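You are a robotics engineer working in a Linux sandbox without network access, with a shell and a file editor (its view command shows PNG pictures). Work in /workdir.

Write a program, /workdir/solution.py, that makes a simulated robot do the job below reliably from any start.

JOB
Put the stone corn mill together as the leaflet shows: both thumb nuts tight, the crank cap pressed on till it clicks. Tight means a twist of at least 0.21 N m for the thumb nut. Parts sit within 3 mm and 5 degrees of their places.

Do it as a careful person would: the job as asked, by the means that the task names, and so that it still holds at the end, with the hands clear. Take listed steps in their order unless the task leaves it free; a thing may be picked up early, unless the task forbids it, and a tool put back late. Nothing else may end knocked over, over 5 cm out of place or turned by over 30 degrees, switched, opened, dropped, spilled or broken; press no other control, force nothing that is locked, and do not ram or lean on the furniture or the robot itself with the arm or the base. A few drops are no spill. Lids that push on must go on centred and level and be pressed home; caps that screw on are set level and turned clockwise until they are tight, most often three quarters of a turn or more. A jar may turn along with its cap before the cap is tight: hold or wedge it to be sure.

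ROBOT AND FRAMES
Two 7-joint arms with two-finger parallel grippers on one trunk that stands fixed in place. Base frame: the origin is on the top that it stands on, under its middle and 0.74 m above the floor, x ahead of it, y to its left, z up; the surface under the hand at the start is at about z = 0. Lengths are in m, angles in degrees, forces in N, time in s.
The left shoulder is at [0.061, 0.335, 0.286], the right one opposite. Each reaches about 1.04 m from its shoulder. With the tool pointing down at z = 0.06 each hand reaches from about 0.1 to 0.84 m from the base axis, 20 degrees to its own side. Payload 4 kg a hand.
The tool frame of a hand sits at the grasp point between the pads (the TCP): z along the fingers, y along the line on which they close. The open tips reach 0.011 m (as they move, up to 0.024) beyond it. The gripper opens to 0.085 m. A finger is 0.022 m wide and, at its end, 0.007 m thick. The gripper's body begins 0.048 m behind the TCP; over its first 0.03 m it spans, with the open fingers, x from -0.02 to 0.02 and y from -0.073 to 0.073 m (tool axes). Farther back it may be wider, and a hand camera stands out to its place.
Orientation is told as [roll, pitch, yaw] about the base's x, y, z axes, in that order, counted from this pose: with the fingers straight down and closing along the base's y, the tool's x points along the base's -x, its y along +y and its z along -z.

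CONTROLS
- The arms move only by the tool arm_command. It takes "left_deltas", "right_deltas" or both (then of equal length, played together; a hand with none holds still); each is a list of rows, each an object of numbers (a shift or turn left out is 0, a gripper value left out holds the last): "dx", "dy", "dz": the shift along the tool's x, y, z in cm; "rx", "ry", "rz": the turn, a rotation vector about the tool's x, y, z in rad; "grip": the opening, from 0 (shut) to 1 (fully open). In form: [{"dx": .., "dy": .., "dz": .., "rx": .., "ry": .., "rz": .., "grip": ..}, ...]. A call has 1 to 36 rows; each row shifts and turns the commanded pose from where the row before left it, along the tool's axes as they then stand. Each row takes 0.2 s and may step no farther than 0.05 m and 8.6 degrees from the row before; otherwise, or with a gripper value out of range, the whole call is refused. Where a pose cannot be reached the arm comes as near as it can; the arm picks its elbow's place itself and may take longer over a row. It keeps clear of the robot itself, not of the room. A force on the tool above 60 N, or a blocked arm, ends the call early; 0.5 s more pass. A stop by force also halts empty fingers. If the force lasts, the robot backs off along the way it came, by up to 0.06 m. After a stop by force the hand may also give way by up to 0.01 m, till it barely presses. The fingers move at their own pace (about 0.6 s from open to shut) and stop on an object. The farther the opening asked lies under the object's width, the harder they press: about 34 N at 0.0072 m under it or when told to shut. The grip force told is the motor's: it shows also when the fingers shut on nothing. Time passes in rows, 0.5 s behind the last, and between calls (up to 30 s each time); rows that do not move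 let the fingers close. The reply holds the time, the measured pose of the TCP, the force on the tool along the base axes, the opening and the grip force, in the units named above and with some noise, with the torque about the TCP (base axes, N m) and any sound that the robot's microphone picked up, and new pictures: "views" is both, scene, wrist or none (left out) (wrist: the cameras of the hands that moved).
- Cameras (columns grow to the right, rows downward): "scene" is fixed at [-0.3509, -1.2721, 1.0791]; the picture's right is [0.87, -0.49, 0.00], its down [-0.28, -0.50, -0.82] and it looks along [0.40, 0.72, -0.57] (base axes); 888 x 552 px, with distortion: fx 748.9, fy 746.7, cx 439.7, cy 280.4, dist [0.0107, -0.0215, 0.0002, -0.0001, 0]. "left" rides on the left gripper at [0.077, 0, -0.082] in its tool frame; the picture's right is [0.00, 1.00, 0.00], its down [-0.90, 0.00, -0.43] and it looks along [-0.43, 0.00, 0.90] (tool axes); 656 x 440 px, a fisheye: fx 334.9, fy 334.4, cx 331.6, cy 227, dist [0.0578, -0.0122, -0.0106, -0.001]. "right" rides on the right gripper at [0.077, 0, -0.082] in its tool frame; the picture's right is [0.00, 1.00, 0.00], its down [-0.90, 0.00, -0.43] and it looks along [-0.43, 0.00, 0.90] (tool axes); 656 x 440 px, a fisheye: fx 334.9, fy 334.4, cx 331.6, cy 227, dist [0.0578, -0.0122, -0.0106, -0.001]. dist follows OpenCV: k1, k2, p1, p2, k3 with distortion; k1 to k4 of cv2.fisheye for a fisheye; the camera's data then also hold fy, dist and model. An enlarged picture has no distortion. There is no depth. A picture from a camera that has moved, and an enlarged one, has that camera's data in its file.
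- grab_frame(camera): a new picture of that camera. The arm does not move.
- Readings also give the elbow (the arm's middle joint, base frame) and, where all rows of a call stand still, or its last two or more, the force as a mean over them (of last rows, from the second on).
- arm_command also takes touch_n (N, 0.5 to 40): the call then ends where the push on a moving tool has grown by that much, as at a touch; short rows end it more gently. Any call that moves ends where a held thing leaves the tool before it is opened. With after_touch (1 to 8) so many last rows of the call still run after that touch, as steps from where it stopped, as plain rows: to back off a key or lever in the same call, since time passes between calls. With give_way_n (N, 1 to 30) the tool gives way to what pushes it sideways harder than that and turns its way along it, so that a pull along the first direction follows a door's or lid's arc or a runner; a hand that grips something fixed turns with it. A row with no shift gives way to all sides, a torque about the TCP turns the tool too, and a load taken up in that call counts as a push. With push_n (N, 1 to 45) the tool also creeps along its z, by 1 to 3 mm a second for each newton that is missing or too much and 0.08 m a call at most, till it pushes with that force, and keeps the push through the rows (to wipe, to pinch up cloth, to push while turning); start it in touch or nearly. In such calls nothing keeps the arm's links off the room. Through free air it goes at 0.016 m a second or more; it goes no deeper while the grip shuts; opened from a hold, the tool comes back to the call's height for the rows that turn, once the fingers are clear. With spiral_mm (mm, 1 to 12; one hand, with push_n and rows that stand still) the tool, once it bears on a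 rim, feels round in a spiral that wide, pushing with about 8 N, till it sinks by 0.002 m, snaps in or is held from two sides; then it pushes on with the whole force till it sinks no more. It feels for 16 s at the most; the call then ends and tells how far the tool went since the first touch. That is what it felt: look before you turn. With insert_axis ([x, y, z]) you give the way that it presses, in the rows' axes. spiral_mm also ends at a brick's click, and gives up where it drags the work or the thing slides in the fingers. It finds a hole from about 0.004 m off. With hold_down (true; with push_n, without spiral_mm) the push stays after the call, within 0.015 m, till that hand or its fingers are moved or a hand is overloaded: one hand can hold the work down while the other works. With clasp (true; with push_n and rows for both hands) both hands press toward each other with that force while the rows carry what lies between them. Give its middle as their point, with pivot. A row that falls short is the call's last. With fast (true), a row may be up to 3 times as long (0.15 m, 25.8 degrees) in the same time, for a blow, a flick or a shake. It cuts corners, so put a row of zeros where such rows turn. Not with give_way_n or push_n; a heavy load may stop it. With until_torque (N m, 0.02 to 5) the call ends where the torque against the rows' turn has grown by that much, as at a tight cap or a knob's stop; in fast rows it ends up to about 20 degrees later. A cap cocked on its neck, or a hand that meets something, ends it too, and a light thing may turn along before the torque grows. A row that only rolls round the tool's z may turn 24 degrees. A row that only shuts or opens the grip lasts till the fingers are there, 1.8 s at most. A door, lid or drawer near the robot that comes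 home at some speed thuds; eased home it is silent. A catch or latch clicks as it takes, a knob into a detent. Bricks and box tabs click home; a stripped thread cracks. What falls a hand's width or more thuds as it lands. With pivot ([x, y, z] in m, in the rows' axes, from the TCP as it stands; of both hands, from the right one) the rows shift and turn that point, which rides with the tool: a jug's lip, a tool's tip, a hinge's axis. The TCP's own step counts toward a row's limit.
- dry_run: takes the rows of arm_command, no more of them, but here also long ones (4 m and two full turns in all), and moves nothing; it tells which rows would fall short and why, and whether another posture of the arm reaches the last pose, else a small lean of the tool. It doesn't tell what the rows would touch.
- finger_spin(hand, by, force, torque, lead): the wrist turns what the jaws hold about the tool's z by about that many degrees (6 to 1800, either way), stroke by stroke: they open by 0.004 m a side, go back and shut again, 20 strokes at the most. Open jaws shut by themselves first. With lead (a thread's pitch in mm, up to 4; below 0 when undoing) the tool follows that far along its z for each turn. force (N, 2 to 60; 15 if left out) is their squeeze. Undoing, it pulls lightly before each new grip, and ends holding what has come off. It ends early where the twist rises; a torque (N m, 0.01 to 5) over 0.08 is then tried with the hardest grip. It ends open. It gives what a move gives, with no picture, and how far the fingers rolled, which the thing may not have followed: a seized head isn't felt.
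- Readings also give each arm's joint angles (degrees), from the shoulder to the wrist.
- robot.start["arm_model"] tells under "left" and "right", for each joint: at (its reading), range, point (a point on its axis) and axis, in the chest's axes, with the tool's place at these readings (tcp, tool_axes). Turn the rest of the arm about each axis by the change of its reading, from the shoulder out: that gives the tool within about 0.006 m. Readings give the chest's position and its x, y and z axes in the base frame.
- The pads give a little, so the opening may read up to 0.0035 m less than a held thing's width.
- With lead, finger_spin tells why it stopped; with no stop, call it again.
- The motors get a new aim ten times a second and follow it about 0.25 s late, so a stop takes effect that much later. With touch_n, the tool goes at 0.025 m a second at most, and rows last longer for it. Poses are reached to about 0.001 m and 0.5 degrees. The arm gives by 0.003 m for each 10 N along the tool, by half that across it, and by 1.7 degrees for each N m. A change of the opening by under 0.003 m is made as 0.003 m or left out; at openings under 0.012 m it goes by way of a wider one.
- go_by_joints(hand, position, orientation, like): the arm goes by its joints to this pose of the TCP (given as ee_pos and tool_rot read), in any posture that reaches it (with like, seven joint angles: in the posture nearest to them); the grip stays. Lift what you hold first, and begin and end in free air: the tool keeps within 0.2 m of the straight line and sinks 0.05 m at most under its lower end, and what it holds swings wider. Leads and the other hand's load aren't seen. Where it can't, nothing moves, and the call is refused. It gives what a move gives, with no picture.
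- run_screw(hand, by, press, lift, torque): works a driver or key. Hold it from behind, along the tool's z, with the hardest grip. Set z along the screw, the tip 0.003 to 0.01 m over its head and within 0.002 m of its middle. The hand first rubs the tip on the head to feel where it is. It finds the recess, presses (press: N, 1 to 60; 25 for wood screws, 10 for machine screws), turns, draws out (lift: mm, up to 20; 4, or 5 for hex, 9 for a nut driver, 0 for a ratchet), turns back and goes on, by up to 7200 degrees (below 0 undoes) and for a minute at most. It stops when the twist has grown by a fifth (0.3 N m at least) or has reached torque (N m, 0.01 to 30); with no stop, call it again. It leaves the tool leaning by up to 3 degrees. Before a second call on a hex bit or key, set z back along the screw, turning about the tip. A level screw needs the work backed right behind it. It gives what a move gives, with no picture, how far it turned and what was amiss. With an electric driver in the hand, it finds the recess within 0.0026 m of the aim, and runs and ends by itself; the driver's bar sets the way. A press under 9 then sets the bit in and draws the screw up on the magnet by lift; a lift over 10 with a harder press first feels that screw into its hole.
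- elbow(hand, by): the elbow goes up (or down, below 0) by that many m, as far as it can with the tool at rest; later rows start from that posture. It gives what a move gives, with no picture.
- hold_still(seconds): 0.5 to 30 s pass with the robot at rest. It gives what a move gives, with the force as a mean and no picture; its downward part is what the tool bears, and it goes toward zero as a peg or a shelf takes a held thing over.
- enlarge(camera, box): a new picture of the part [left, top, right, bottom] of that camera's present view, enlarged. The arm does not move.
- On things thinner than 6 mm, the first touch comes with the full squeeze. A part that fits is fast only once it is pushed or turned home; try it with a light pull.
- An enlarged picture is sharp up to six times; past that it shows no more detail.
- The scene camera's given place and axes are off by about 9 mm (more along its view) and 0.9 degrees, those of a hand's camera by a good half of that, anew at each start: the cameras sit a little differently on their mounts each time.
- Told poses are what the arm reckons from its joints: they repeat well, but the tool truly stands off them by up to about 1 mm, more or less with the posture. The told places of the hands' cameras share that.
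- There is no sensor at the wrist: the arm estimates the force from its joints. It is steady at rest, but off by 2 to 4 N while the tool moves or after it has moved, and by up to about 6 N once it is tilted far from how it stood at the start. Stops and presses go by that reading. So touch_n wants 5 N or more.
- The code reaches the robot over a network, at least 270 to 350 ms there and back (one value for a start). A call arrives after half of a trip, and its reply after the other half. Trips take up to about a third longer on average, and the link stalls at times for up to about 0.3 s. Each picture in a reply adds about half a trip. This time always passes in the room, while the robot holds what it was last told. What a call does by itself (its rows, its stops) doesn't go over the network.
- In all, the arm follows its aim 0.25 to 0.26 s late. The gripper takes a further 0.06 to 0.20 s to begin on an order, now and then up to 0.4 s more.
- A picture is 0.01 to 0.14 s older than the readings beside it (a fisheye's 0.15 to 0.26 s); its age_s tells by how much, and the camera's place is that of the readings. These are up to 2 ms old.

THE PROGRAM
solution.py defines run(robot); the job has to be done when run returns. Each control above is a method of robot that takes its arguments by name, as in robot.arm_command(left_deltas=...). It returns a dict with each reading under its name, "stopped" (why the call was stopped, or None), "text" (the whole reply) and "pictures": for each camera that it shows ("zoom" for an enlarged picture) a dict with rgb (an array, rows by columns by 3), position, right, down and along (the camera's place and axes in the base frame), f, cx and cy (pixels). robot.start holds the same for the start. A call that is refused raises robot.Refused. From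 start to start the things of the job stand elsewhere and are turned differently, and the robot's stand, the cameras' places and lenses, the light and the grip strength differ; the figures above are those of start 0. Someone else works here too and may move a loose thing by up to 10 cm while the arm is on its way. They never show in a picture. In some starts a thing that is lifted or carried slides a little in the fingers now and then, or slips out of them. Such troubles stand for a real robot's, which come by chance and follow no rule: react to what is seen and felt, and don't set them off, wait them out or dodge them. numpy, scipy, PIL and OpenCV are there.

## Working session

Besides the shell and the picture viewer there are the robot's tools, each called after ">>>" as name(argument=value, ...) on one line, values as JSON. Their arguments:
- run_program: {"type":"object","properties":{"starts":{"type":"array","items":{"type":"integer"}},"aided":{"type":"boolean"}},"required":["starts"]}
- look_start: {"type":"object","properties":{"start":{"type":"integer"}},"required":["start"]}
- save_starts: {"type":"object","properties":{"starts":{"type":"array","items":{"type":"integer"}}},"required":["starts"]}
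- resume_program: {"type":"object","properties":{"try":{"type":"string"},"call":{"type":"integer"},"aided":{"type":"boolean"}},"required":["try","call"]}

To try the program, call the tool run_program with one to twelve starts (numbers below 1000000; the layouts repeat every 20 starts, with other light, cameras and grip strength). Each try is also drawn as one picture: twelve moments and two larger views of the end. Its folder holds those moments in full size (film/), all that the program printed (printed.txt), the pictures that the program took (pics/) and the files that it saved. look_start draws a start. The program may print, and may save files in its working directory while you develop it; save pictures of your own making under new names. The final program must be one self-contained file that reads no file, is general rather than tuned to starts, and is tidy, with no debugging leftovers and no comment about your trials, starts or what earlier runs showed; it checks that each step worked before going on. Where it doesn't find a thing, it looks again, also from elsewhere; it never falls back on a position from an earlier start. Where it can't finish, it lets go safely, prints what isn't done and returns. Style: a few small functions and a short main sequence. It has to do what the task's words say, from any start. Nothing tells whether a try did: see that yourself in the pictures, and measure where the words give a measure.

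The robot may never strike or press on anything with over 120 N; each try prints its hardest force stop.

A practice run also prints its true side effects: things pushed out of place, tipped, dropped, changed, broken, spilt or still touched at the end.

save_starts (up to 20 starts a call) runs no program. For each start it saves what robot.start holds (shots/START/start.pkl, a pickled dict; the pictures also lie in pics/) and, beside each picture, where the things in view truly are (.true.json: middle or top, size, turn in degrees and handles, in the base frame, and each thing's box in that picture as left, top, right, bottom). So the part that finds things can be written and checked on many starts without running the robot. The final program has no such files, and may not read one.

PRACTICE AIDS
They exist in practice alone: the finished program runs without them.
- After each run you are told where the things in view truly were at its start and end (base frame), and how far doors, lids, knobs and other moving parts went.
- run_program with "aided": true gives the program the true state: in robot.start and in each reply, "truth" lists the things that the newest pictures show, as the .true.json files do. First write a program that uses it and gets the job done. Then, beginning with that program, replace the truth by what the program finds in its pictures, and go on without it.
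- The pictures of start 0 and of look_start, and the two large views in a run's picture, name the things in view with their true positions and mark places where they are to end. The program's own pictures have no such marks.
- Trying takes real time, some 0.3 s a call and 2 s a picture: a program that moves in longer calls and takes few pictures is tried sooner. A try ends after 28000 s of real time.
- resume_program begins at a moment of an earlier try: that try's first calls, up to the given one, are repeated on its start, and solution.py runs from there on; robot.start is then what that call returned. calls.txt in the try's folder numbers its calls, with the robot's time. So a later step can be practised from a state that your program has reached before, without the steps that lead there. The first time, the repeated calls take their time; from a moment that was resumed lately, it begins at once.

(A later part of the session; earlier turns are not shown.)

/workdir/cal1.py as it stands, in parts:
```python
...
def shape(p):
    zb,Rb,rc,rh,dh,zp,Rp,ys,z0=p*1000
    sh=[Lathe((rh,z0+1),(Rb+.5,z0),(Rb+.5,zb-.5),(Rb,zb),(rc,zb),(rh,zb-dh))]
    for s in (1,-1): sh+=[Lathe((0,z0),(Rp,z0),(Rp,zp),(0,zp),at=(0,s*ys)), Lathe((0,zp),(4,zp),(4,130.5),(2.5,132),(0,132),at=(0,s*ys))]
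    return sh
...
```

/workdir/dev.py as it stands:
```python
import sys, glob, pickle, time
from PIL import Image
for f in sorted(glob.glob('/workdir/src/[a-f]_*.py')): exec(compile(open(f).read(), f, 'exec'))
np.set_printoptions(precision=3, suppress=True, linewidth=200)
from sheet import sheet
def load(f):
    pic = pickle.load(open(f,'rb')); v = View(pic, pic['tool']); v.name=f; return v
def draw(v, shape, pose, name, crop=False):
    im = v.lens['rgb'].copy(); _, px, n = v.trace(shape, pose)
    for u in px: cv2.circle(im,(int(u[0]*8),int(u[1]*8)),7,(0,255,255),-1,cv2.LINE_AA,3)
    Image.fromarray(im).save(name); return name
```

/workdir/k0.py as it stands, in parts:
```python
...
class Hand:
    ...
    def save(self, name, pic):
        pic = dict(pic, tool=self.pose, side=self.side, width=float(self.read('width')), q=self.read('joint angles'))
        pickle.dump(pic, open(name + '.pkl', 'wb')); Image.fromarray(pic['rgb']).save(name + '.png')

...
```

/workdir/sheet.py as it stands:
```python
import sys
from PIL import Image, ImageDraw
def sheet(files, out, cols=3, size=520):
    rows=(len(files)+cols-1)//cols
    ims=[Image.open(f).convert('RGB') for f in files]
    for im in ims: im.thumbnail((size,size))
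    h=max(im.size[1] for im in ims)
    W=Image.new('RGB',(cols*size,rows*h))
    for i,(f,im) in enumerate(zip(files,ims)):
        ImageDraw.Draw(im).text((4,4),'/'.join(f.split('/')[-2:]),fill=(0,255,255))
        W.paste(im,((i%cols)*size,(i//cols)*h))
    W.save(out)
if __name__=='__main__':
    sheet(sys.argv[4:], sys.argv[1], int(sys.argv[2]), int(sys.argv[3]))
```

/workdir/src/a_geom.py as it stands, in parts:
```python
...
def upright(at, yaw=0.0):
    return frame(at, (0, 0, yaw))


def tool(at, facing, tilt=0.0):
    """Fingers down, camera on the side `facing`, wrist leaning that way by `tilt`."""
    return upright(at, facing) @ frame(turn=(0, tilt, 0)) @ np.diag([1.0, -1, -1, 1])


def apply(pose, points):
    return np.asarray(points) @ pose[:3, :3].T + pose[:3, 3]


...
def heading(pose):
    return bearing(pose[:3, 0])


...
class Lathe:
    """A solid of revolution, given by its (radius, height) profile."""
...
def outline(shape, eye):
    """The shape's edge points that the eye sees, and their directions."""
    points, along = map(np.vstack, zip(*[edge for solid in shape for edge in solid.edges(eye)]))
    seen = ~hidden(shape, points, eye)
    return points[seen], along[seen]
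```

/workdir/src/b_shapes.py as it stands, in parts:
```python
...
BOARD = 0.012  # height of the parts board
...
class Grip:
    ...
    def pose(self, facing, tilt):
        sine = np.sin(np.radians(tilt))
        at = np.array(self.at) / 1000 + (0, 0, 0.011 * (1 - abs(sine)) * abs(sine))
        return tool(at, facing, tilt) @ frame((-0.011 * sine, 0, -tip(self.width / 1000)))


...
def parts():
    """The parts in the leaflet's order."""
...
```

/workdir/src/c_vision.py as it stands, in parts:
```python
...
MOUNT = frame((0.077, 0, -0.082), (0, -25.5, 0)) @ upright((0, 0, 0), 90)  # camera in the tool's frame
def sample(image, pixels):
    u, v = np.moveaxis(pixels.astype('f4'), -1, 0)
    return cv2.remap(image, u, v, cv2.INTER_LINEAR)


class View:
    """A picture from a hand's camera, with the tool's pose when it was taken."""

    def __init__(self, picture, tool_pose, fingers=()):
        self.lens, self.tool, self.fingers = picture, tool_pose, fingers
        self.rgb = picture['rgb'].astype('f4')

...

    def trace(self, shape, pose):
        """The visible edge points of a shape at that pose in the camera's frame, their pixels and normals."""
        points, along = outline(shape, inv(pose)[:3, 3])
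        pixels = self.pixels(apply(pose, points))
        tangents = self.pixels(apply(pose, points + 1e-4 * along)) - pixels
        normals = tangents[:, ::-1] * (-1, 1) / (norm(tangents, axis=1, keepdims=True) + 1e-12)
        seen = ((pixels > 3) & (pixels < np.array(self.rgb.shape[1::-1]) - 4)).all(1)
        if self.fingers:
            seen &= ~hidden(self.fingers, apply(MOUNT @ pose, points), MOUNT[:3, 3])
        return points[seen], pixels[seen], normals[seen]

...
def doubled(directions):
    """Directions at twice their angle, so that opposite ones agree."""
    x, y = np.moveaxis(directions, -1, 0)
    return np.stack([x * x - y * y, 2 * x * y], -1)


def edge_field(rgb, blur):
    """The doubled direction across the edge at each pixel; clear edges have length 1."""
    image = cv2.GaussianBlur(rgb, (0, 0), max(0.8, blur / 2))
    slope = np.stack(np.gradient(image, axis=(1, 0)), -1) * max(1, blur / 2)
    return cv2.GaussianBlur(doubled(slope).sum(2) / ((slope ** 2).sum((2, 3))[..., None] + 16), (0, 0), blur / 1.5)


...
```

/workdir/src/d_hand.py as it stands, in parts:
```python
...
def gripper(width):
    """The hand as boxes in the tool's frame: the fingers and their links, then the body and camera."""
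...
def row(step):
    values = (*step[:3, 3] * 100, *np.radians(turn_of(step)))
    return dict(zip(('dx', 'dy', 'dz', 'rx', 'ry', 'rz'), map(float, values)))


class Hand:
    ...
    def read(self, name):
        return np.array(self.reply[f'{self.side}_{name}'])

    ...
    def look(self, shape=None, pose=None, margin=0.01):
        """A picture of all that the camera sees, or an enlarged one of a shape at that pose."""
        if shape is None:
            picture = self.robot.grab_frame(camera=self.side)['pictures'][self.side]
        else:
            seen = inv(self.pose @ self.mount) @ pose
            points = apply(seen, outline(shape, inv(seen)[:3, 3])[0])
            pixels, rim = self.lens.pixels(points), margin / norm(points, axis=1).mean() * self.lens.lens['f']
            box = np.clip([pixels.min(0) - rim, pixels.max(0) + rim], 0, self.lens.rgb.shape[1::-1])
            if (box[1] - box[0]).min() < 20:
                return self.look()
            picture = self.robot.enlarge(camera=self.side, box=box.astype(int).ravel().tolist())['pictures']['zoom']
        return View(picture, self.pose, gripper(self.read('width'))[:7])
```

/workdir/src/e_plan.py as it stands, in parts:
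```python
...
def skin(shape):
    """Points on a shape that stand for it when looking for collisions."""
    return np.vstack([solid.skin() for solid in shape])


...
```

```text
truly, at the start (base frame, m): masa pan middle [0.442, 0.305, 0.027], turned -90.0 degrees; mill spindle middle [0.482, 0.175, 0.097], turned -90.0 degrees; lower millstone middle [0.25, 0.352, 0.029], turned 145.0 degrees; upper millstone middle [0.277, 0.19, 0.03], turned -90.0 degrees; feed worm middle [0.525, 0.202, 0.041], turned 5.0 degrees; spacer sleeve middle [0.293, -0.284, 0.03], turned 116.0 degrees; spacer sleeve middle [0.226, -0.075, 0.03], turned -38.0 degrees; mill hopper middle [0.462, -0.252, 0.035], turned -90.0 degrees; mill crank middle [0.321, -0.182, 0.034], turned 26.0 degrees; thumb nut middle [0.31, -0.332, 0.021], turned -30.0 degrees; thumb nut middle [0.247, -0.281, 0.021], turned 170.0 degrees; crank cap middle [0.228, -0.185, 0.02], turned 91.0 degrees; mill foot middle [0.372, 0.01, 0.078], turned -90.0 degrees; white parts board middle [0.372, 0.01, 0.024], turned -90.0 degrees; mill leaflet middle [0.653, 0.015, 0.133], turned -91.0 degrees; red salsa jar middle [0.252, -0.485, 0.036], turned -100.0 degrees
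truly, at the end (base frame, m): masa pan middle [0.442, 0.305, 0.027], turned -90.0 degrees; mill spindle middle [0.482, 0.175, 0.097], turned -90.0 degrees; lower millstone middle [0.25, 0.352, 0.029], turned 145.0 degrees; upper millstone middle [0.277, 0.19, 0.03], turned -90.0 degrees; feed worm middle [0.525, 0.202, 0.041], turned 5.0 degrees; spacer sleeve middle [0.293, -0.284, 0.03], turned 116.0 degrees; spacer sleeve middle [0.226, -0.075, 0.03], turned -38.0 degrees; mill hopper middle [0.462, -0.252, 0.035], turned -90.0 degrees; mill crank middle [0.321, -0.182, 0.034], turned 26.0 degrees; thumb nut middle [0.31, -0.332, 0.021], turned -30.0 degrees; thumb nut middle [0.247, -0.281, 0.021], turned 170.0 degrees; crank cap middle [0.228, -0.185, 0.02], turned 91.0 degrees; red salsa jar middle [0.252, -0.485, 0.036], turned -100.0 degrees; green salsa jar middle [0.272, -0.575, 0.036], turned -98.0 degrees; masa flour box middle [0.292, -0.68, 0.038], turned -7.0 degrees; mill foot middle [0.372, 0.01, 0.078], turned -90.0 degrees
 'mill foot', 'masa flour box']
#5 t23 r  p[370.2, 9.9, 252.6] d[-1.8, -0.1, 0.6] F[0, -2, 2] w85.2 q[32, 25, -24, 87, 11, 70, -9]  
    (o006)    calibrate 0.84 [0.27, 2.19, -5.19] [-0.03, 0.19, -0.05] [370.59, 10.02, 12.0] -0.33
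#7 t27 r  p[371.7, 106.6, 177.1] d[0.6, 0.6, 0.1] F[-1, 0, 2] w85.2 q[42, 39, -23, 78, 16, 66, -12]  
    (o009)    calibrate 0.84 [3.51, -1.87, -1.9] [0.12, 0.02, -0.12] [375.25, 9.41, 12.0] -0.27
#10 t32 r  p[375.5, 9.3, 172.0] d[0.3, -0.1, -0.0] F[0, -2, 1] w85.2 q[46, 28, -1, 95, 0, 56, -80]  
    (o013)    calibrate 0.83 [-2.48, 1.19, 0.43] [0.0, -0.02, -0.01] [372.4, 9.81, 12.0] -0.28
#14 t39 r  p[371.4, -85.8, 177.0] d[-0.5, 0.4, -0.0] F[-1, 0, 1] w85.2 q[25, 22, -18, 107, 8, 52, -8]  
    (o016)    calibrate 0.84 [-0.61, -0.08, -0.06] [-0.0, 0.11, -0.17] [372.57, 9.96, 12.0] -0.07
#17 t46 r  p[372.7, 9.6, 172.2] d[0.1, -0.4, 0.2] F[-3, 0, 0] w85.2 q[21, 35, -41, 94, 25, 60, 58]  
    (o020)    calibrate 0.77 [-0.04, -0.44, -0.06] [-0.07, -0.01, -0.04] [372.69, 10.11, 12.0] -0.04
#21 t56 r  p[360.8, -189.8, 249.9] d[0.8, 0.1, -0.1] F[-1, 0, 1] w85.2 q[11, 8, -16, 110, 3, 63, -28]  
survey 22
#23 t61 r  p[421.5, -474.4, 339.4] d[1.5, 0.5, -0.6] F[-2, 0, 0] w85.2 q[-17, 11, 6, 88, -1, 81, 23]  
survey 24
#25 t66 l  p[373.7, 10.9, 252.0] d[1.0, 0.8, 0.0] F[1, 1, 1] w85.2 q[32, 23, -20, 89, 8, 69, -8]  
    (o026)    calibrate 0.88 [0.37, 0.61, -1.55] [0.03, 0.01, 0.01] [373.43, 11.52, 12.0] -0.01
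#27 t70 l  p[374.0, -84.5, 176.4] d[0.6, -0.0, -0.6] F[-2, 1, -2] w85.2 q[41, 37, -20, 82, 13, 64, -10]  
    (o029)    calibrate 0.88 [-0.64, 1.57, 0.35] [0.09, -0.17, 0.27] [373.32, 13.24, 12.0] -0.18
#30 t75 l  p[373.8, 13.5, 172.2] d[0.5, 0.3, 0.2] F[1, 1, 0] w85.2 q[19, 32, -40, 98, 24, 58, 59]  
    (o033)    calibrate 0.87 [2.89, -1.45, -0.33] [-0.01, -0.13, 0.17] [372.63, 10.44, 12.0] -0.38
#34 t83 l  p[373.4, 106.3, 177.5] d[0.1, -0.1, 0.5] F[0, -1, 0] w85.2 q[22, 20, -18, 109, 8, 52, -8]  
    (o036)    calibrate 0.79 [-0.43, -0.59, -0.15] [-0.04, 0.14, -0.32] [372.32, 10.04, 12.0] -0.03
#37 t89 l  p[372.4, 9.8, 172.1] d[0.1, -0.2, 0.1] F[1, 0, 1] w85.2 q[44, 27, -1, 98, 0, 55, -80]  
    (o040)    calibrate 0.8 [0.02, 0.01, 0.01] [-0.01, -0.0, 0.01] [372.31, 10.09, 12.0] -0.04
#41 t97 l  p[359.7, 210.0, 249.7] d[-0.3, -0.1, -0.3] F[0, -1, -1] w85.2 q[21, 6, 0, 112, 0, 62, -21]  
survey 42
#43 t101 l  p[419.8, 325.0, 339.8] d[-0.2, -0.0, -0.2] F[1, -2, 1] w85.2 q[9, 7, 9, 93, -1, 80, 1]  
survey 44
== state 0 after call 44

start 33: the program ran to its end; ended at 101 s after 44 calls; force stops 0; side effects: none; picture: runs/013_start33/film.png
truly, at the start (base frame, m): masa pan middle [0.459, 0.404, 0.027], turned -88.0 degrees; mill spindle middle [0.432, 0.225, 0.097], turned -90.0 degrees; lower millstone middle [0.281, 0.424, 0.029], turned -74.0 degrees; upper millstone middle [0.259, 0.265, 0.03], turned -178.0 degrees; feed worm middle [0.454, 0.134, 0.041], turned -87.0 degrees; spacer sleeve middle [0.329, -0.257, 0.03], turned -90.0 degrees; spacer sleeve middle [0.202, -0.046, 0.03], turned 169.0 degrees; mill hopper middle [0.412, -0.202, 0.035], turned -90.0 degrees; mill crank middle [0.185, -0.291, 0.034], turned 28.0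 degrees; thumb nut middle [0.262, -0.124, 0.021], turned 106.0 degrees; thumb nut middle [0.21, -0.142, 0.021], turned 173.0 degrees; crank cap middle [0.198, 0.013, 0.02], turned -38.0 degrees; mill foot middle [0.322, 0.06, 0.078], turned -90.0 degrees; white parts board middle [0.322, 0.06, 0.024], turned -90.0 degrees; mill leaflet middle [0.599, 0.06, 0.133], turned -90.0 degrees
truly, at the end (base frame, m): masa pan middle [0.459, 0.404, 0.027], turned -88.0 degrees; mill spindle middle [0.432, 0.225, 0.097], turned -90.0 degrees; lower millstone middle [0.281, 0.424, 0.029], turned -74.0 degrees; upper millstone middle [0.259, 0.265, 0.03], turned -178.0 degrees; feed worm middle [0.454, 0.134, 0.041], turned -87.0 degrees; spacer sleeve middle [0.329, -0.257, 0.03], turned -90.0 degrees; spacer sleeve middle [0.202, -0.046, 0.03], turned 169.0 degrees; mill hopper middle [0.412, -0.202, 0.035], turned -90.0 degrees; mill crank middle [0.185, -0.291, 0.034], turned 28.0 degrees; thumb nut middle [0.262, -0.124, 0.021], turned 106.0 degrees; thumb nut middle [0.21, -0.142, 0.021], turned 173.0 degrees; crank cap middle [0.198, 0.013, 0.02], turned -38.0 degrees; green salsa jar middle [0.222, -0.525, 0.036], turned -98.0 degrees; red salsa jar middle [0.202, -0.435, 0.036], turned -100.0 degrees; masa flour box middle [0.242, -0.63, 0.038], turned -7.0 degrees; mill leaflet middle [0.599, 0.06, 0.133], turned -90.0 degrees
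et', 'mill foot']
#5 t23 r  p[323.9, 60.4, 251.8] d[1.9, 0.4, -0.2] F[0, 0, 0] w85.0 q[38, 28, -27, 84, 13, 72, -11]  
    (o006)    calibrate 0.69 [-0.49, -0.34, 2.59] [0.09, -0.13, 0.02] [325.44, 61.63, 12.0] 0.19
#7 t27 r  p[325.4, 157.5, 177.1] d[0.3, -0.1, 0.1] F[0, -1, 0] w85.0 q[48, 42, -25, 74, 18, 68, -13]  
    (o009)    calibrate 0.87 [1.34, -3.77, 6.62] [0.38, -0.14, -0.19] [327.56, 62.25, 12.0] -0.1
#10 t32 r  p[327.8, 62.7, 171.9] d[0.2, 0.5, -0.1] F[0, 0, 1] w85.0 q[52, 30, -6, 92, 3, 57, -82]  
    (o013)    calibrate 0.82 [-3.2, 3.91, 1.24] [0.06, -0.04, 0.17] [322.46, 60.11, 12.0] -0.17
#14 t39 r  p[321.5, -35.9, 177.1] d[-0.7, -0.0, 0.1] F[-1, 0, -1] w85.0 q[31, 22, -24, 107, 11, 53, -11]  
    (o016)    calibrate 0.79 [-0.51, 0.29, 0.64] [0.06, 0.06, -0.14] [322.45, 60.52, 12.0] -0.09
#17 t46 r  p[322.9, 60.9, 171.6] d[0.5, 0.4, -0.4] F[-1, 0, 1] w85.0 q[29, 37, -44, 92, 28, 62, 56]  
    (o020)    calibrate 0.72 [0.22, -0.26, -0.13] [-0.05, -0.07, 0.03] [322.57, 60.63, 12.0] -0.07
#21 t56 r  p[359.5, -139.5, 248.7] d[-0.5, -0.1, -1.3] F[0, 0, 1] w85.0 q[18, 11, -17, 106, 3, 63, -36]  
survey 22
#23 t61 r  p[418.6, -451.0, 339.5] d[-1.4, -1.3, -0.5] F[-1, 1, 1] w85.0 q[-14, 9, 6, 90, -1, 80, 20]  
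survey 24
#25 t66 l  p[321.5, 60.1, 251.9] d[-1.1, -0.5, -0.1] F[1, -1, 2] w85.0 q[29, 14, -21, 102, 6, 65, -6]  
    (o026)    calibrate 0.88 [-0.47, 0.76, -3.13] [-0.12, 0.04, 0.02] [319.36, 61.22, 12.0] -0.09
#27 t70 l  p[318.0, -35.3, 176.8] d[-1.2, -0.5, -0.2] F[2, 0, 3] w85.0 q[39, 29, -22, 97, 12, 57, -11]  
    (o029)    calibrate 0.86 [-3.38, -1.32, -0.93] [-0.03, -0.04, 0.22] [322.77, 62.76, 12.0] -0.28
#30 t75 l  p[322.4, 62.4, 172.7] d[-0.4, -0.4, 0.7] F[1, 0, 1] w85.0 q[14, 24, -42, 110, 20, 52, 60]  
    (o033)    calibrate 0.86 [0.64, -1.29, -0.31] [-0.05, -0.0, 0.07] [323.02, 61.31, 12.0] -0.26
#34 t82 l  p[323.1, 156.9, 176.6] d[-0.4, -0.4, -0.4] F[2, 0, 1] w85.0 q[16, 13, -20, 121, 6, 48, -7]  
    (o036)    calibrate 0.85 [-0.54, -0.56, -0.16] [-0.02, 0.17, -0.33] [322.7, 60.89, 12.0] 0.11
#37 t89 l  p[322.3, 60.5, 171.9] d[-0.4, -0.4, -0.1] F[1, 0, 2] w85.0 q[39, 19, -8, 111, 4, 50, -84]  
    (o040)    calibrate 0.76 [0.24, -0.17, -0.24] [-0.01, -0.0, -0.06] [322.41, 60.8, 12.0] 0.16
#41 t96 l  p[360.2, 260.9, 250.1] d[0.2, 0.1, 0.1] F[0, 0, 3] w85.0 q[13, 4, 0, 114, 0, 62, -13]  
survey 42
#43 t100 l  p[419.9, 350.8, 339.4] d[-0.1, 0.4, -0.6] F[1, 0, 0] w85.0 q[3, 7, 8, 93, -1, 80, 5]  
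survey 44
== state 0 after call 44
```

```bash
cd /workdir && python3 - <<'E'
import pickle,glob
from PIL import Image
from sheet import sheet
fs=[]
for st,ns in ((21,(3,4,6,22,26,42)),(33,(3,4,6,22,26,42))):
  for n in ns:
    p=pickle.load(open(f'runs/013_start{st}/v{n:03d}.pkl','rb')); f=f'v/s{st}_{n}.png'; Image.fromarray(p['rgb']).save(f); fs.append(f)
sheet(fs,'v/a.png',3,656)
E
```

```text
(no output)
```

View /workdir/v/a.png

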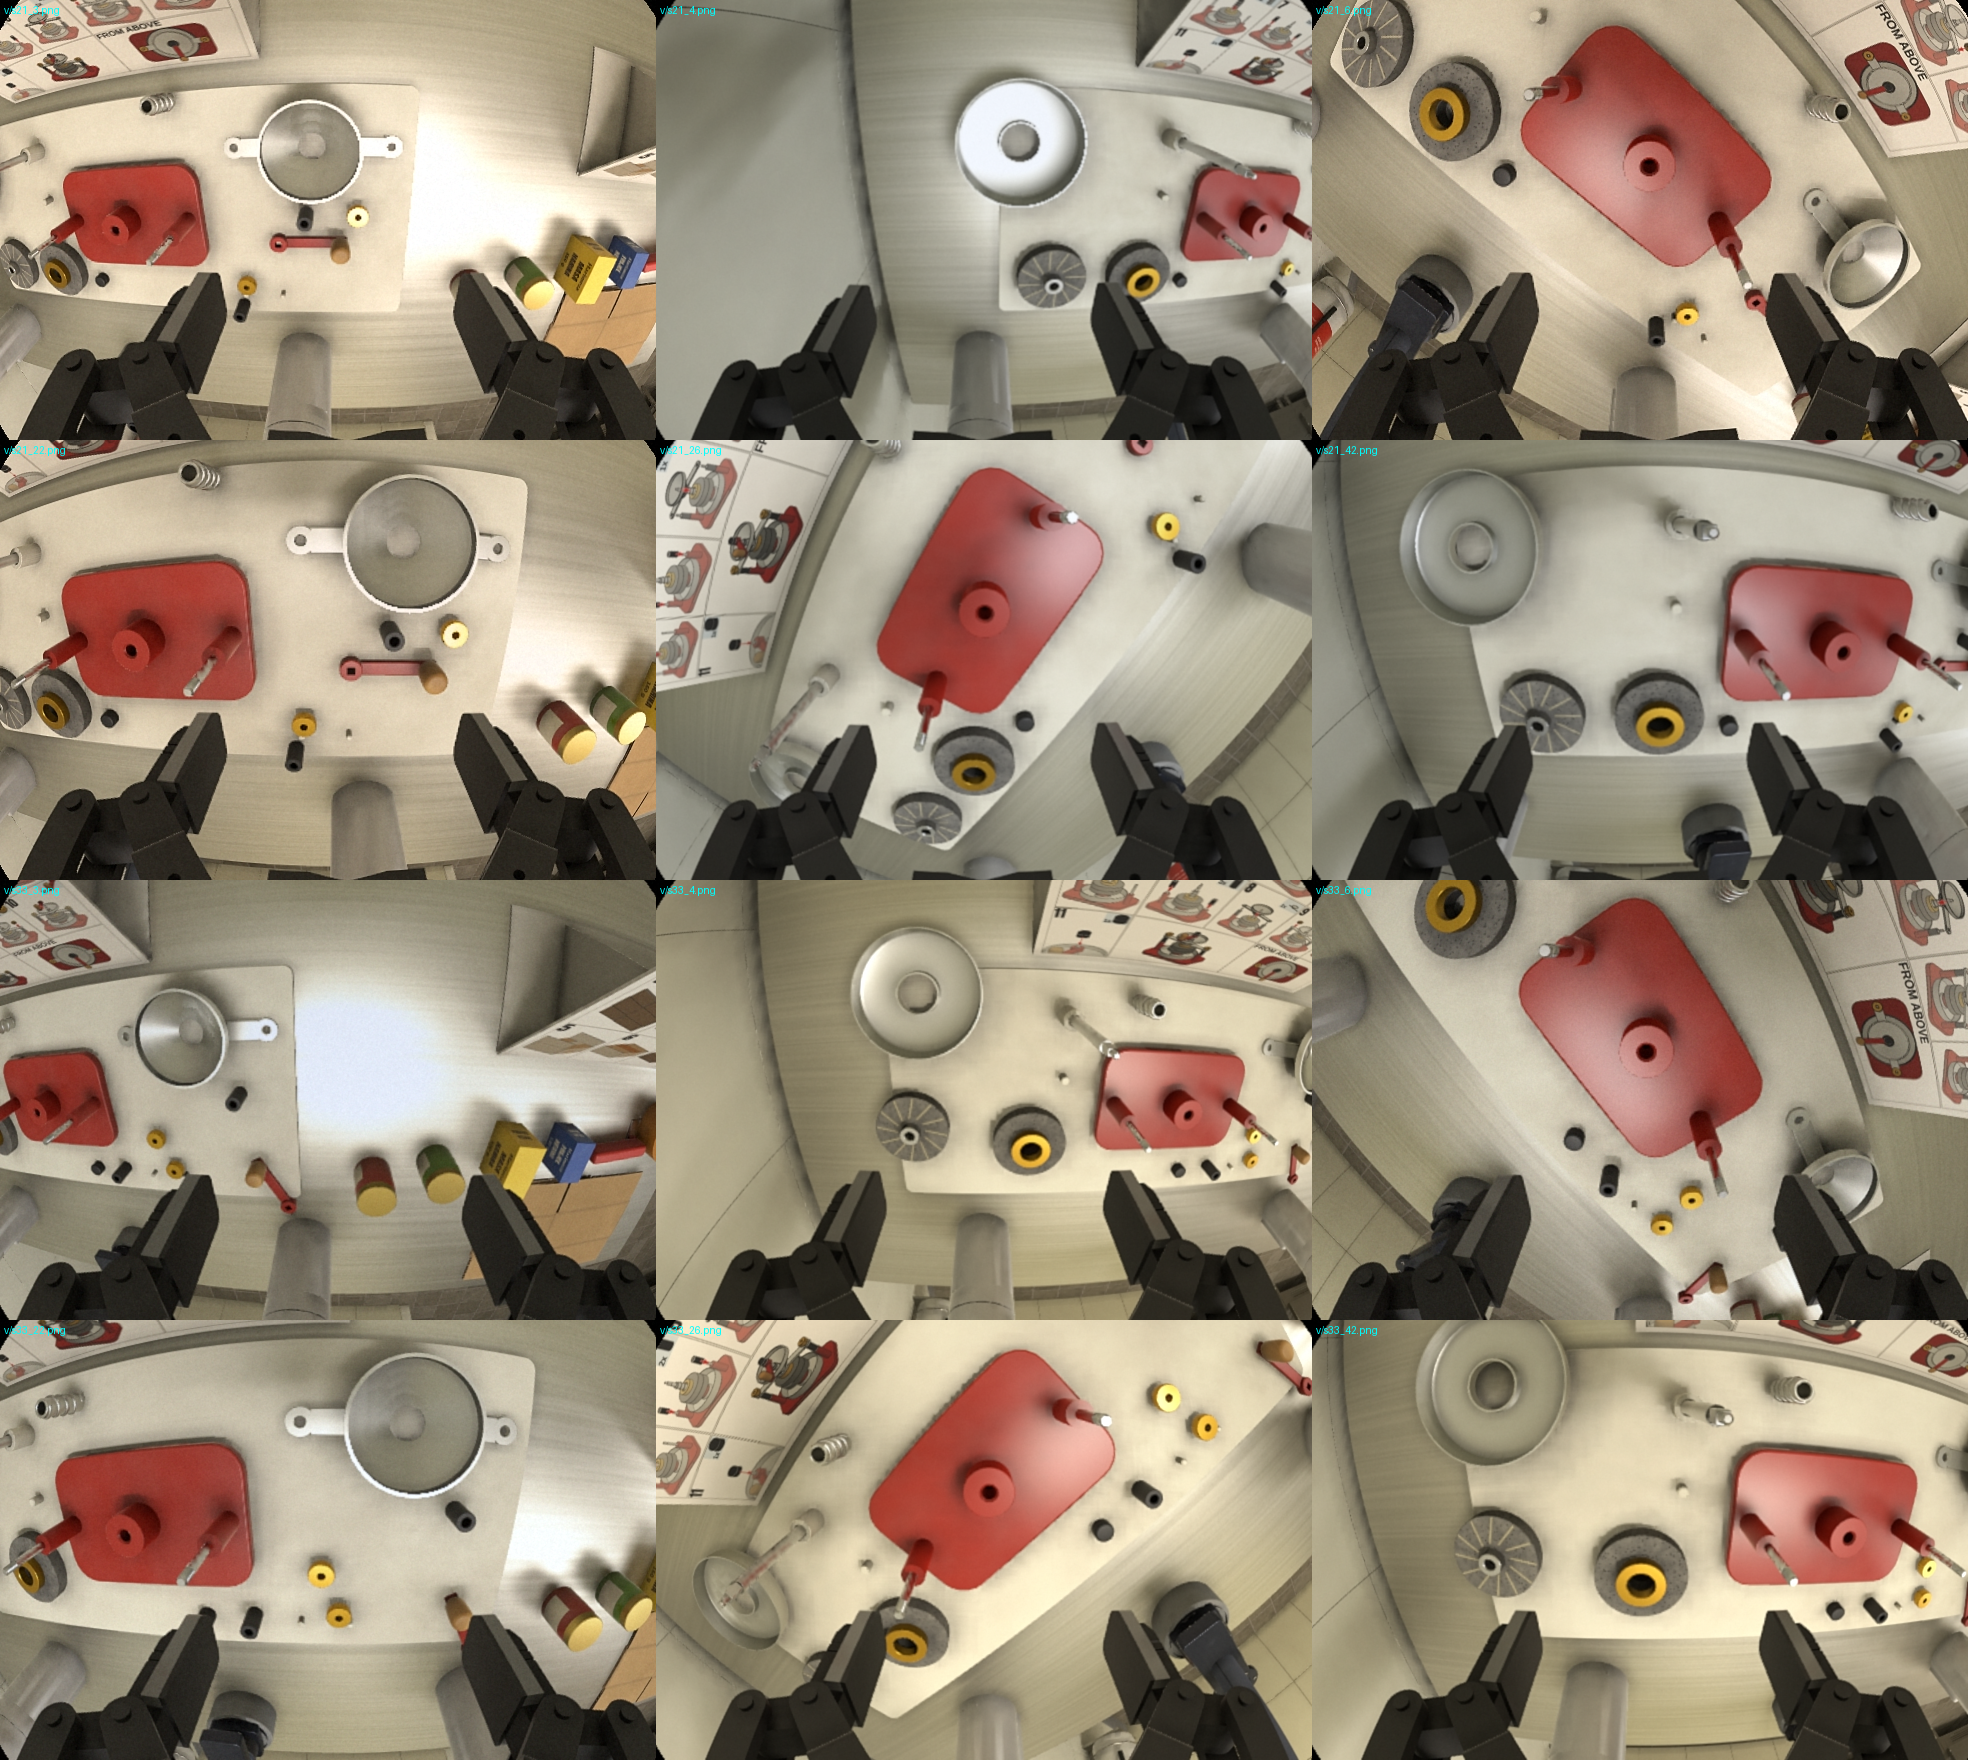

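```bash
cd /workdir && cat > src/c_xsurvey.py <<'E'


def colours(rgb):
    """How dark, brassy and red each pixel is (0 to 1), given its colour relative to the board's."""
    red, green, blue = np.moveaxis(np.log(rgb + 0.03), -1, 0)
    return np.clip(np.dstack([-1.6 * np.maximum(red, green) - 0.5,
                              3 * (green - blue) - 0.6 - 3 * np.maximum(red - green - 0.4, 0),
                              4 * (red - green) - 1]), 0, 1)


class Survey:
    """Several views, laid over each other on level planes above the board."""
    STEP = 0.002
    GRID = np.moveaxis(np.mgrid[0.05:0.68:STEP, -0.68:0.68:STEP], 0, -1)

    def __init__(self, views):
        self.views, self.layers = views, {}

    def layer(self, height):
        """The edge directions and colours that the views agree on at that height (mm)."""
        if height not in self.layers:
            points = np.dstack([self.GRID, np.full(self.GRID.shape[:2], BOARD + height / 1000)])
            total, weight = 0, 0.1
            for view in self.views:
                seen = apply(inv(view.tool @ view.mount), points)
                pixels = view.pixels(seen)
                image = sample(view.rgb / np.median(view.rgb[100:250, 200:450], (0, 1)), pixels)
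                trust = (sample(view.clear(), pixels) * (seen[..., 2] / norm(seen, axis=2)).clip(0))[..., None]
                total = total + trust * np.dstack([edge_field(image[..., ::-1] * 90, 1), colours(image)])
                weight = weight + trust
            self.layers[height] = (total / weight).astype('f4')
        return self.layers[height]

    def match(self, points, wanted):
        """For each place on the board, how well the layers show what is wanted at those points around it."""
        total, heights = 0, np.round(points[:, 2] * 500).astype(int) * 2
        cells = np.round(points[:, :2] / self.STEP).astype(int)
        reach = abs(cells).max()
        for height in set(heights):
            kernel = np.zeros((2 * reach + 1, 2 * reach + 1, 5), 'f4')
            np.add.at(kernel, tuple((cells[heights == height] + reach).T), wanted[heights == height])
            total = total + sum(cv2.filter2D(self.layer(height)[..., k], -1, kernel[..., k], borderType=0)
                                for k in range(5) if kernel[..., k].any())
        return total / len(points)

    def scores(self, shape, tint, yaw):
        """For each place, how much it looks like the shape with that heading."""
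        points, along = outline(shape, np.array([0, 0, 1.0]))
        level, turn = abs(along[:, 2]) < 0.5, upright((0, 0, 0), yaw)
        across = doubled(apply(turn, along[level])[:, :2] * (1, -1))
        score = self.match(apply(turn, points[level]), np.pad(across, ((0, 0), (0, 3))))
        if tint:
            ring = Lathe(tint[1:]).skin()
            score *= self.match(ring, np.tile(np.eye(5)[2 + ('dark', 'brass', 'red').index(tint[0])], (len(ring), 1)))
        return score
E
python3 - <<'E'
s=open('/workdir/src/c_vision.py').read()
s=s.replace("""    def __init__(self, picture, tool_pose, fingers=()):
        self.lens, self.tool, self.fingers = picture, tool_pose, fingers
""","""    def __init__(self, picture, tool_pose, mount=MOUNT, fingers=()):
        self.lens, self.tool, self.mount, self.fingers = picture, tool_pose, mount, fingers
""").replace('''    def trace(self''','''    def clear(self):
        """1 where the picture is not taken up by the fingers or the lens's rim."""
        mask = (self.rgb.max(2) > 2).astype('u1')
        for solid in self.fingers:
            cv2.fillConvexPoly(mask, cv2.convexHull(self.pixels(apply(inv(self.mount), solid.skin())).astype('i4')), 0)
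        return cv2.erode(mask, np.ones((7, 7)), borderValue=0).astype('f4')

    def trace(self''')
open('/workdir/src/c_vision.py','w').write(s)
s=open('/workdir/src/d_hand.py').read()
s=s.replace("return View(picture, self.pose, gripper(self.read('width'))[:7])","return View(picture, self.pose, self.mount, gripper(self.read('width'))[:7])")
open('/workdir/src/d_hand.py','w').write(s)
E
cat > sv.py <<'E'
exec(open('/workdir/dev.py').read())
import re, json, os
NAMES = {'pan': 'masa pan', 'spindle': 'mill spindle', 'lower stone': 'lower millstone', 'upper stone': 'upper millstone', 'worm': 'feed worm', 'sleeve': 'spacer sleeve', 'hopper': 'mill hopper', 'nut': 'thumb nut', 'crank': 'mill crank', 'cap': 'crank cap'}
def data(st, cal=True):
    d=f'/workdir/runs/013_start{st}'; S=pickle.load(open(d+'/state_0.pkl','rb'))
    V=[]
    for f in sorted(glob.glob(d+'/v*.pkl')):
        p=pickle.load(open(f,'rb'))
        if p.get('model')=='fisheye':
            v=View(p,p['tool'],S['hands'][p['side']=='right'][0] if cal else MOUNT,gripper(p['width'])[:7]); v.n=p['n']; v.side=p['side']; V.append(v)
    return S,V
E
cat > t3.py <<'E'
exec(open('/workdir/sv.py').read())
S,V=data(21); print([v.n for v in V])
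t=time.time(); sv=Survey(V[:2]+[V[3],V[6]])
ims=[]
for h in (0,18,36):
    L=sv.layer(h)
    ims.append(np.clip(L[...,2:][...,[2,1,0]]*255,0,255).astype('u1')); ims.append(np.clip(128+np.dstack([L[...,0],L[...,1],0*L[...,0]])*128,0,255).astype('u1'))
print(time.time()-t)
Image.fromarray(np.vstack([np.hstack([i[::-1,::-1] for i in ims[k:k+2]]) for k in (0,2,4)])).save('v/a.png')
E
python3 t3.py
```

```text
[3, 4, 6, 22, 24, 26, 42, 44]
0.8484156131744385
```

View /workdir/v/a.png

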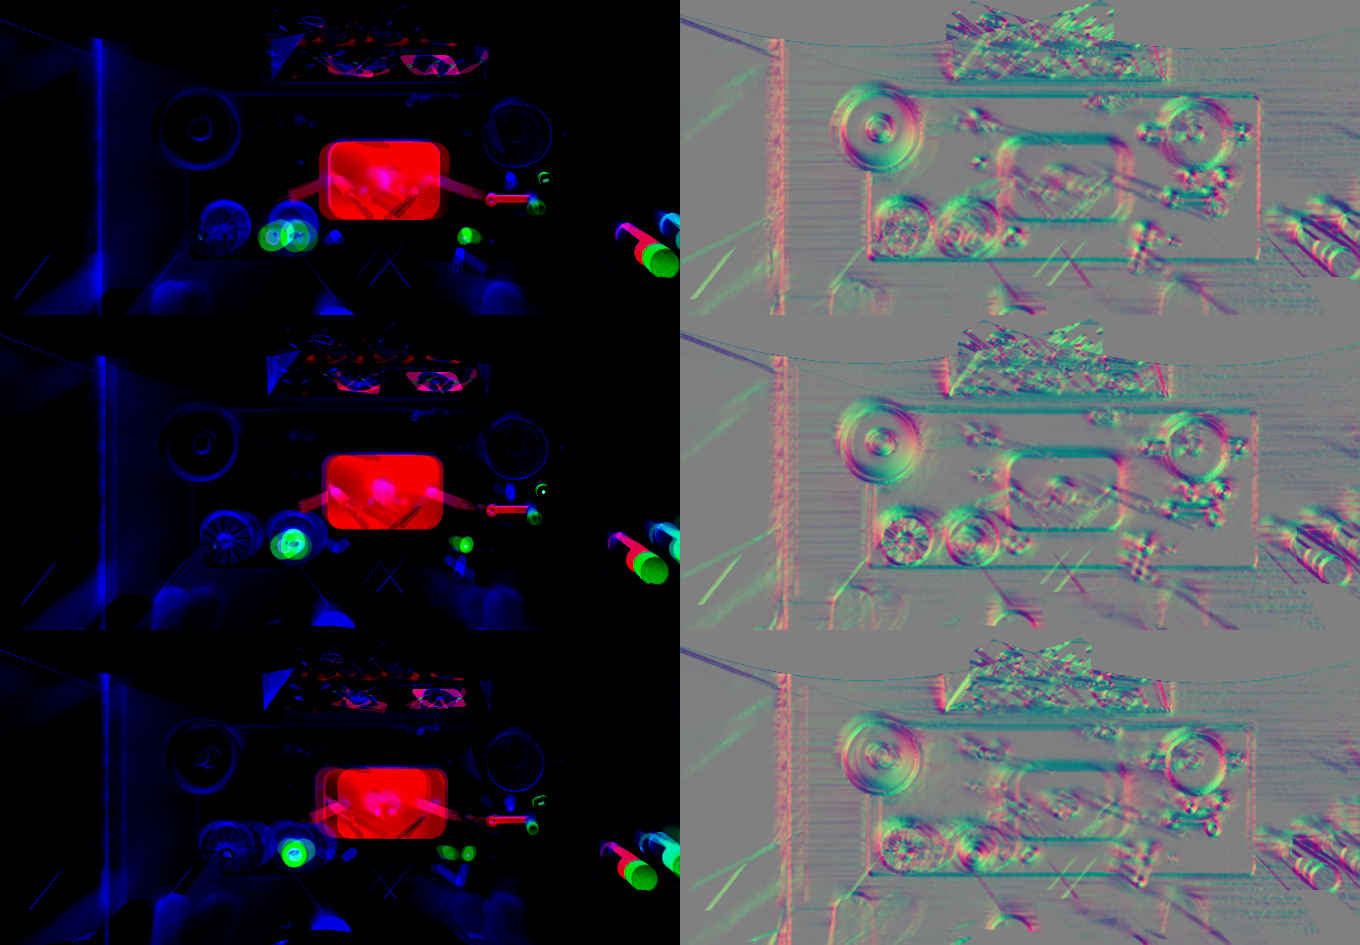

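```bash
cd /workdir && cat > t3.py <<'E'
exec(open('/workdir/sv.py').read())
TINT={'pan':None,'spindle':None,'lower stone':('dark',35,20),'upper stone':('brass',20,35),'worm':('dark',2,58),'left sleeve':('dark',6,30),'right sleeve':('dark',6,30),'hopper':None,'left nut':('brass',9,17),'right nut':('brass',9,17),'crank':('red',8,12),'cap':('dark',6,10)}
G=Survey.GRID
for st in map(int,sys.argv[1:]):
    S,V=data(st); t=time.time(); sv=Survey(V[:2]+[V[3],V[6]]); P=parts()
    for p,x in zip(P,S['poses']): p.pose=x
    out=[]
    for p in P:
        yaws=range(0,360 if p.name=='crank' else 180,6) if p.name in('hopper','crank') else [0]
        sc=np.max([sv.scores(p.shape,TINT[p.name],y) for y in yaws],0)
        d=norm(G-p.pose[:2,3],axis=2); near=d<0.005
        same=np.min([norm(G-q.pose[:2,3],axis=2) for q in P if q.shape is p.shape],0)
        rel=abs(G-S['mill'][:2,3]); area=(rel[...,0]<0.23)&(rel[...,1]<0.45)&((rel[...,0]>0.075)|(rel[...,1]>0.115))
        f=np.where((same>0.012)&area,sc,-1); i=np.unravel_index(f.argmax(),f.shape)
        who=min(P,key=lambda q:norm(q.pose[:2,3]-G[i])); w=who.name.split()[-1][:3] if norm(who.pose[:2,3]-G[i])<0.05 else '--'
        out.append(f"{p.name.split()[-1][:3]} {sc[near].max()*100:.0f}/{f.max()*100:.0f}{w}")
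    print(st,' | '.join(out),f'{time.time()-t:.0f}s')
E
(python3 t3.py 21 22 23 24 25 26 > v/o1.txt & python3 t3.py 27 28 29 30 31 33 > v/o2.txt; wait; cat v/o1.txt v/o2.txt)
```

```text
21 pan 63/45pan | spi 20/23cra | sto 14/14sto | sto 67/32sto | wor 52/49sto | sle 46/16sto | sle 41/16sto | hop 58/29hop | nut 47/24sto | nut 2/24sto | cra 33/15cra | cap 57/37sle 13s
22 pan 67/50pan | spi 18/28-- | sto 12/20sto | sto 70/32sto | wor 46/37sle | sle 24/21sto | sle 55/21sto | hop 47/25pan | nut 54/22sto | nut 32/22sto | cra 48/20-- | cap 53/64sle 13s
23 pan 62/44pan | spi 22/20-- | sto 10/16sto | sto 62/34sto | wor 47/26sto | sle 43/20sto | sle 46/20sto | hop 55/27hop | nut 55/23sto | nut 48/23sto | cra 35/18-- | cap 55/31-- 12s
24 pan 68/51pan | spi 23/30-- | sto 5/19sto | sto 68/32sto | wor 44/20sto | sle 49/21sto | sle 48/21sto | hop 45/26pan | nut 59/22sto | nut 53/22sto | cra 40/14cra | cap 58/36sto 13s
25 pan 57/44pan | spi 24/28-- | sto 11/19sto | sto 68/30sto | wor 52/36-- | sle 52/19sto | sle 46/19sto | hop 46/23hop | nut 55/22sto | nut 37/22sto | cra 30/18-- | cap 54/46sle 11s
26 pan 65/50pan | spi 15/25-- | sto 12/20sto | sto 67/30sto | wor 53/21sle | sle 49/19sto | sle 51/19sto | hop 53/26hop | nut 5/20sto | nut 57/20sto | cra 52/20cra | cap 54/49sle 10s
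27 pan 71/50pan | spi 16/27-- | sto 9/18sto | sto 62/32sto | wor 43/24sto | sle 19/20sto | sle 54/20sto | hop 52/30hop | nut 40/21sto | nut 54/21sto | cra 31/18-- | cap 55/34sto 13s
28 pan 68/46pan | spi 19/20spi | sto 12/14sto | sto 64/30sto | wor 57/27nut | sle 45/16sto | sle 19/16sto | hop 60/28hop | nut 47/18sto | nut 50/18sto | cra 36/22cra | cap 54/43sle 12s
29 pan 67/50pan | spi 14/26-- | sto 7/22sto | sto 68/31sto | wor 50/42sto | sle 46/20sto | sle 40/20sto | hop 53/25hop | nut 32/23sto | nut 57/23sto | cra 36/18-- | cap 54/35sle 12s
30 pan 72/52pan | spi 17/28-- | sto 9/14sto | sto 58/29sto | wor 48/20-- | sle 49/23sto | sle 48/23sto | hop 52/25hop | nut 52/22sto | nut 50/22sto | cra 35/15cra | cap 51/36sle 13s
31 pan 71/57pan | spi 22/24-- | sto 6/15sto | sto 70/36sto | wor 44/23-- | sle 44/22wor | sle 48/22wor | hop 54/26pan | nut 57/22sto | nut 51/22sto | cra 33/12-- | cap 51/44sle 11s
33 pan 60/43pan | spi 7/25-- | sto 8/15sto | sto 64/36sto | wor 51/36cra | sle 48/23sto | sle 51/23sto | hop 55/29hop | nut 42/26sto | nut 56/26sto | cra 36/10cra | cap 54/48sto 10s
```

```bash
cd /workdir && sed -i 's/score \*= self.match(ring, \(.*\))$/score *= 0.3 + 0.7 * self.match(ring, \1)/' src/c_xsurvey.py && sed -i "s/np.ones((7, 7))/np.ones((13, 13))/" src/c_vision.py && tail -4 src/c_xsurvey.py && python3 - <<'E'
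s=open('/workdir/t3.py').read()
s=s.replace("('dark',35,20)","None").replace("sv.scores(p.shape,","sv.scores([Lathe((6,z)) for z in range(44,145,20)] if p.name=='spindle' else p.shape,").replace("('brass',9,17)","('brass',11,12)").replace("V[:2]+[V[3],V[6]]","V").replace("same>0.012","same>0.02")
open('/workdir/t3.py','w').write(s)
E
(python3 t3.py 21 22 23 24 25 26 > v/o1.txt & python3 t3.py 27 28 29 30 31 33 > v/o2.txt; wait; cat v/o1.txt v/o2.txt)
```

```text
        if tint:
            ring = Lathe(tint[1:]).skin()
            score *= 0.3 + 0.7 * self.match(ring, np.tile(np.eye(5)[2 + ('dark', 'brass', 'red').index(tint[0])], (len(ring), 1)))
        return score
21 pan 66/35pan | spi 11/12spi | sto 55/44sto | sto 69/12sto | wor 53/38sto | sle 49/22sto | sle 42/22sto | hop 55/25pan | nut 52/18sto | nut 37/18sto | cra 34/17cra | cap 52/41sle 16s
22 pan 66/31pan | spi 10/16pan | sto 56/48sto | sto 73/11sto | wor 45/19sto | sle 12/22sto | sle 53/22sto | hop 55/21pan | nut 56/23sto | nut 50/23sto | cra 50/17cra | cap 51/53sle 14s
23 pan 65/29pan | spi 8/16-- | sto 46/47sto | sto 69/12sto | wor 53/43sto | sle 41/28sto | sle 44/28sto | hop 53/20sto | nut 58/22sto | nut 53/22sto | cra 34/13-- | cap 47/28nut 14s
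24 pan 69/35pan | spi 10/14pan | sto 59/49sto | sto 73/12sto | wor 49/22sto | sle 46/24sto | sle 46/24sto | hop 45/25pan | nut 61/24sto | nut 54/24sto | cra 44/15cra | cap 50/33cra 15s
25 pan 60/27pan | spi 9/19pan | sto 54/48sto | sto 71/12sto | wor 49/19sto | sle 53/28sto | sle 48/28sto | hop 49/19pan | nut 52/21sto | nut 53/21sto | cra 32/14cra | cap 49/46sle 15s
26 pan 67/31pan | spi 10/20pan | sto 53/47sto | sto 71/11sto | wor 57/16sto | sle 48/22sto | sle 50/22sto | hop 52/21pan | nut 35/21sto | nut 57/21sto | cra 46/15cra | cap 51/34sle 14s
27 pan 69/36pan | spi 8/13-- | sto 50/44sto | sto 67/13sto | wor 43/29sto | sle 19/28sto | sle 49/28sto | hop 49/21pan | nut 46/23sto | nut 48/23sto | cra 38/13-- | cap 50/27sto 15s
28 pan 73/41pan | spi 10/16spi | sto 50/43sto | sto 68/13pan | wor 50/39sto | sle 49/24sto | sle 9/24sto | hop 57/29pan | nut 53/16sto | nut 51/16sto | cra 36/18-- | cap 52/46sle 14s
29 pan 67/31pan | spi 6/21pan | sto 49/49sto | sto 72/12sto | wor 51/49sto | sle 45/24sto | sle 43/24sto | hop 52/22pan | nut 48/24sto | nut 60/24sto | cra 37/15cra | cap 48/31cra 14s
30 pan 71/37pan | spi 9/13-- | sto 63/48sto | sto 65/10sto | wor 55/23sto | sle 50/30sto | sle 51/30sto | hop 51/24sto | nut 55/21sto | nut 56/21sto | cra 34/16-- | cap 50/30sle 14s
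31 pan 71/37pan | spi 7/14-- | sto 53/50sto | sto 73/11sto | wor 50/25sto | sle 48/28sto | sle 50/28sto | hop 53/23pan | nut 58/25sto | nut 57/25sto | cra 32/12-- | cap 51/35sle 14s
33 pan 60/31sto | spi 7/13-- | sto 55/49sto | sto 70/13sto | wor 51/33sto | sle 49/28sto | sle 45/28sto | hop 54/23sto | nut 50/31sto | nut 56/31sto | cra 38/12-- | cap 49/39sto 14s
```

```bash
cd /workdir && cat > t4.py <<'E'
exec(open('/workdir/sv.py').read())
ims=[]
for st,i in ((22,5),(27,5),(28,6)):
    S,V=data(st); row=[]
    for v in V:
        u=v.pixels(apply(inv(v.tool@v.mount),S['poses'][i][:3,3]+(0,0,0.018)))
        im=cv2.getRectSubPix(v.lens['rgb'],(60,60),tuple(map(float,u))); row.append(cv2.resize(im,(200,200),interpolation=cv2.INTER_CUBIC))
    ims.append(np.hstack(row)); print(S['poses'][i][:3,3])
Image.fromarray(np.vstack(ims)).save('v/a.png')
E
python3 t4.py
```

```text
[ 0.291 -0.309  0.012]
[0.353 0.122 0.012]
[ 0.256 -0.36   0.012]
```

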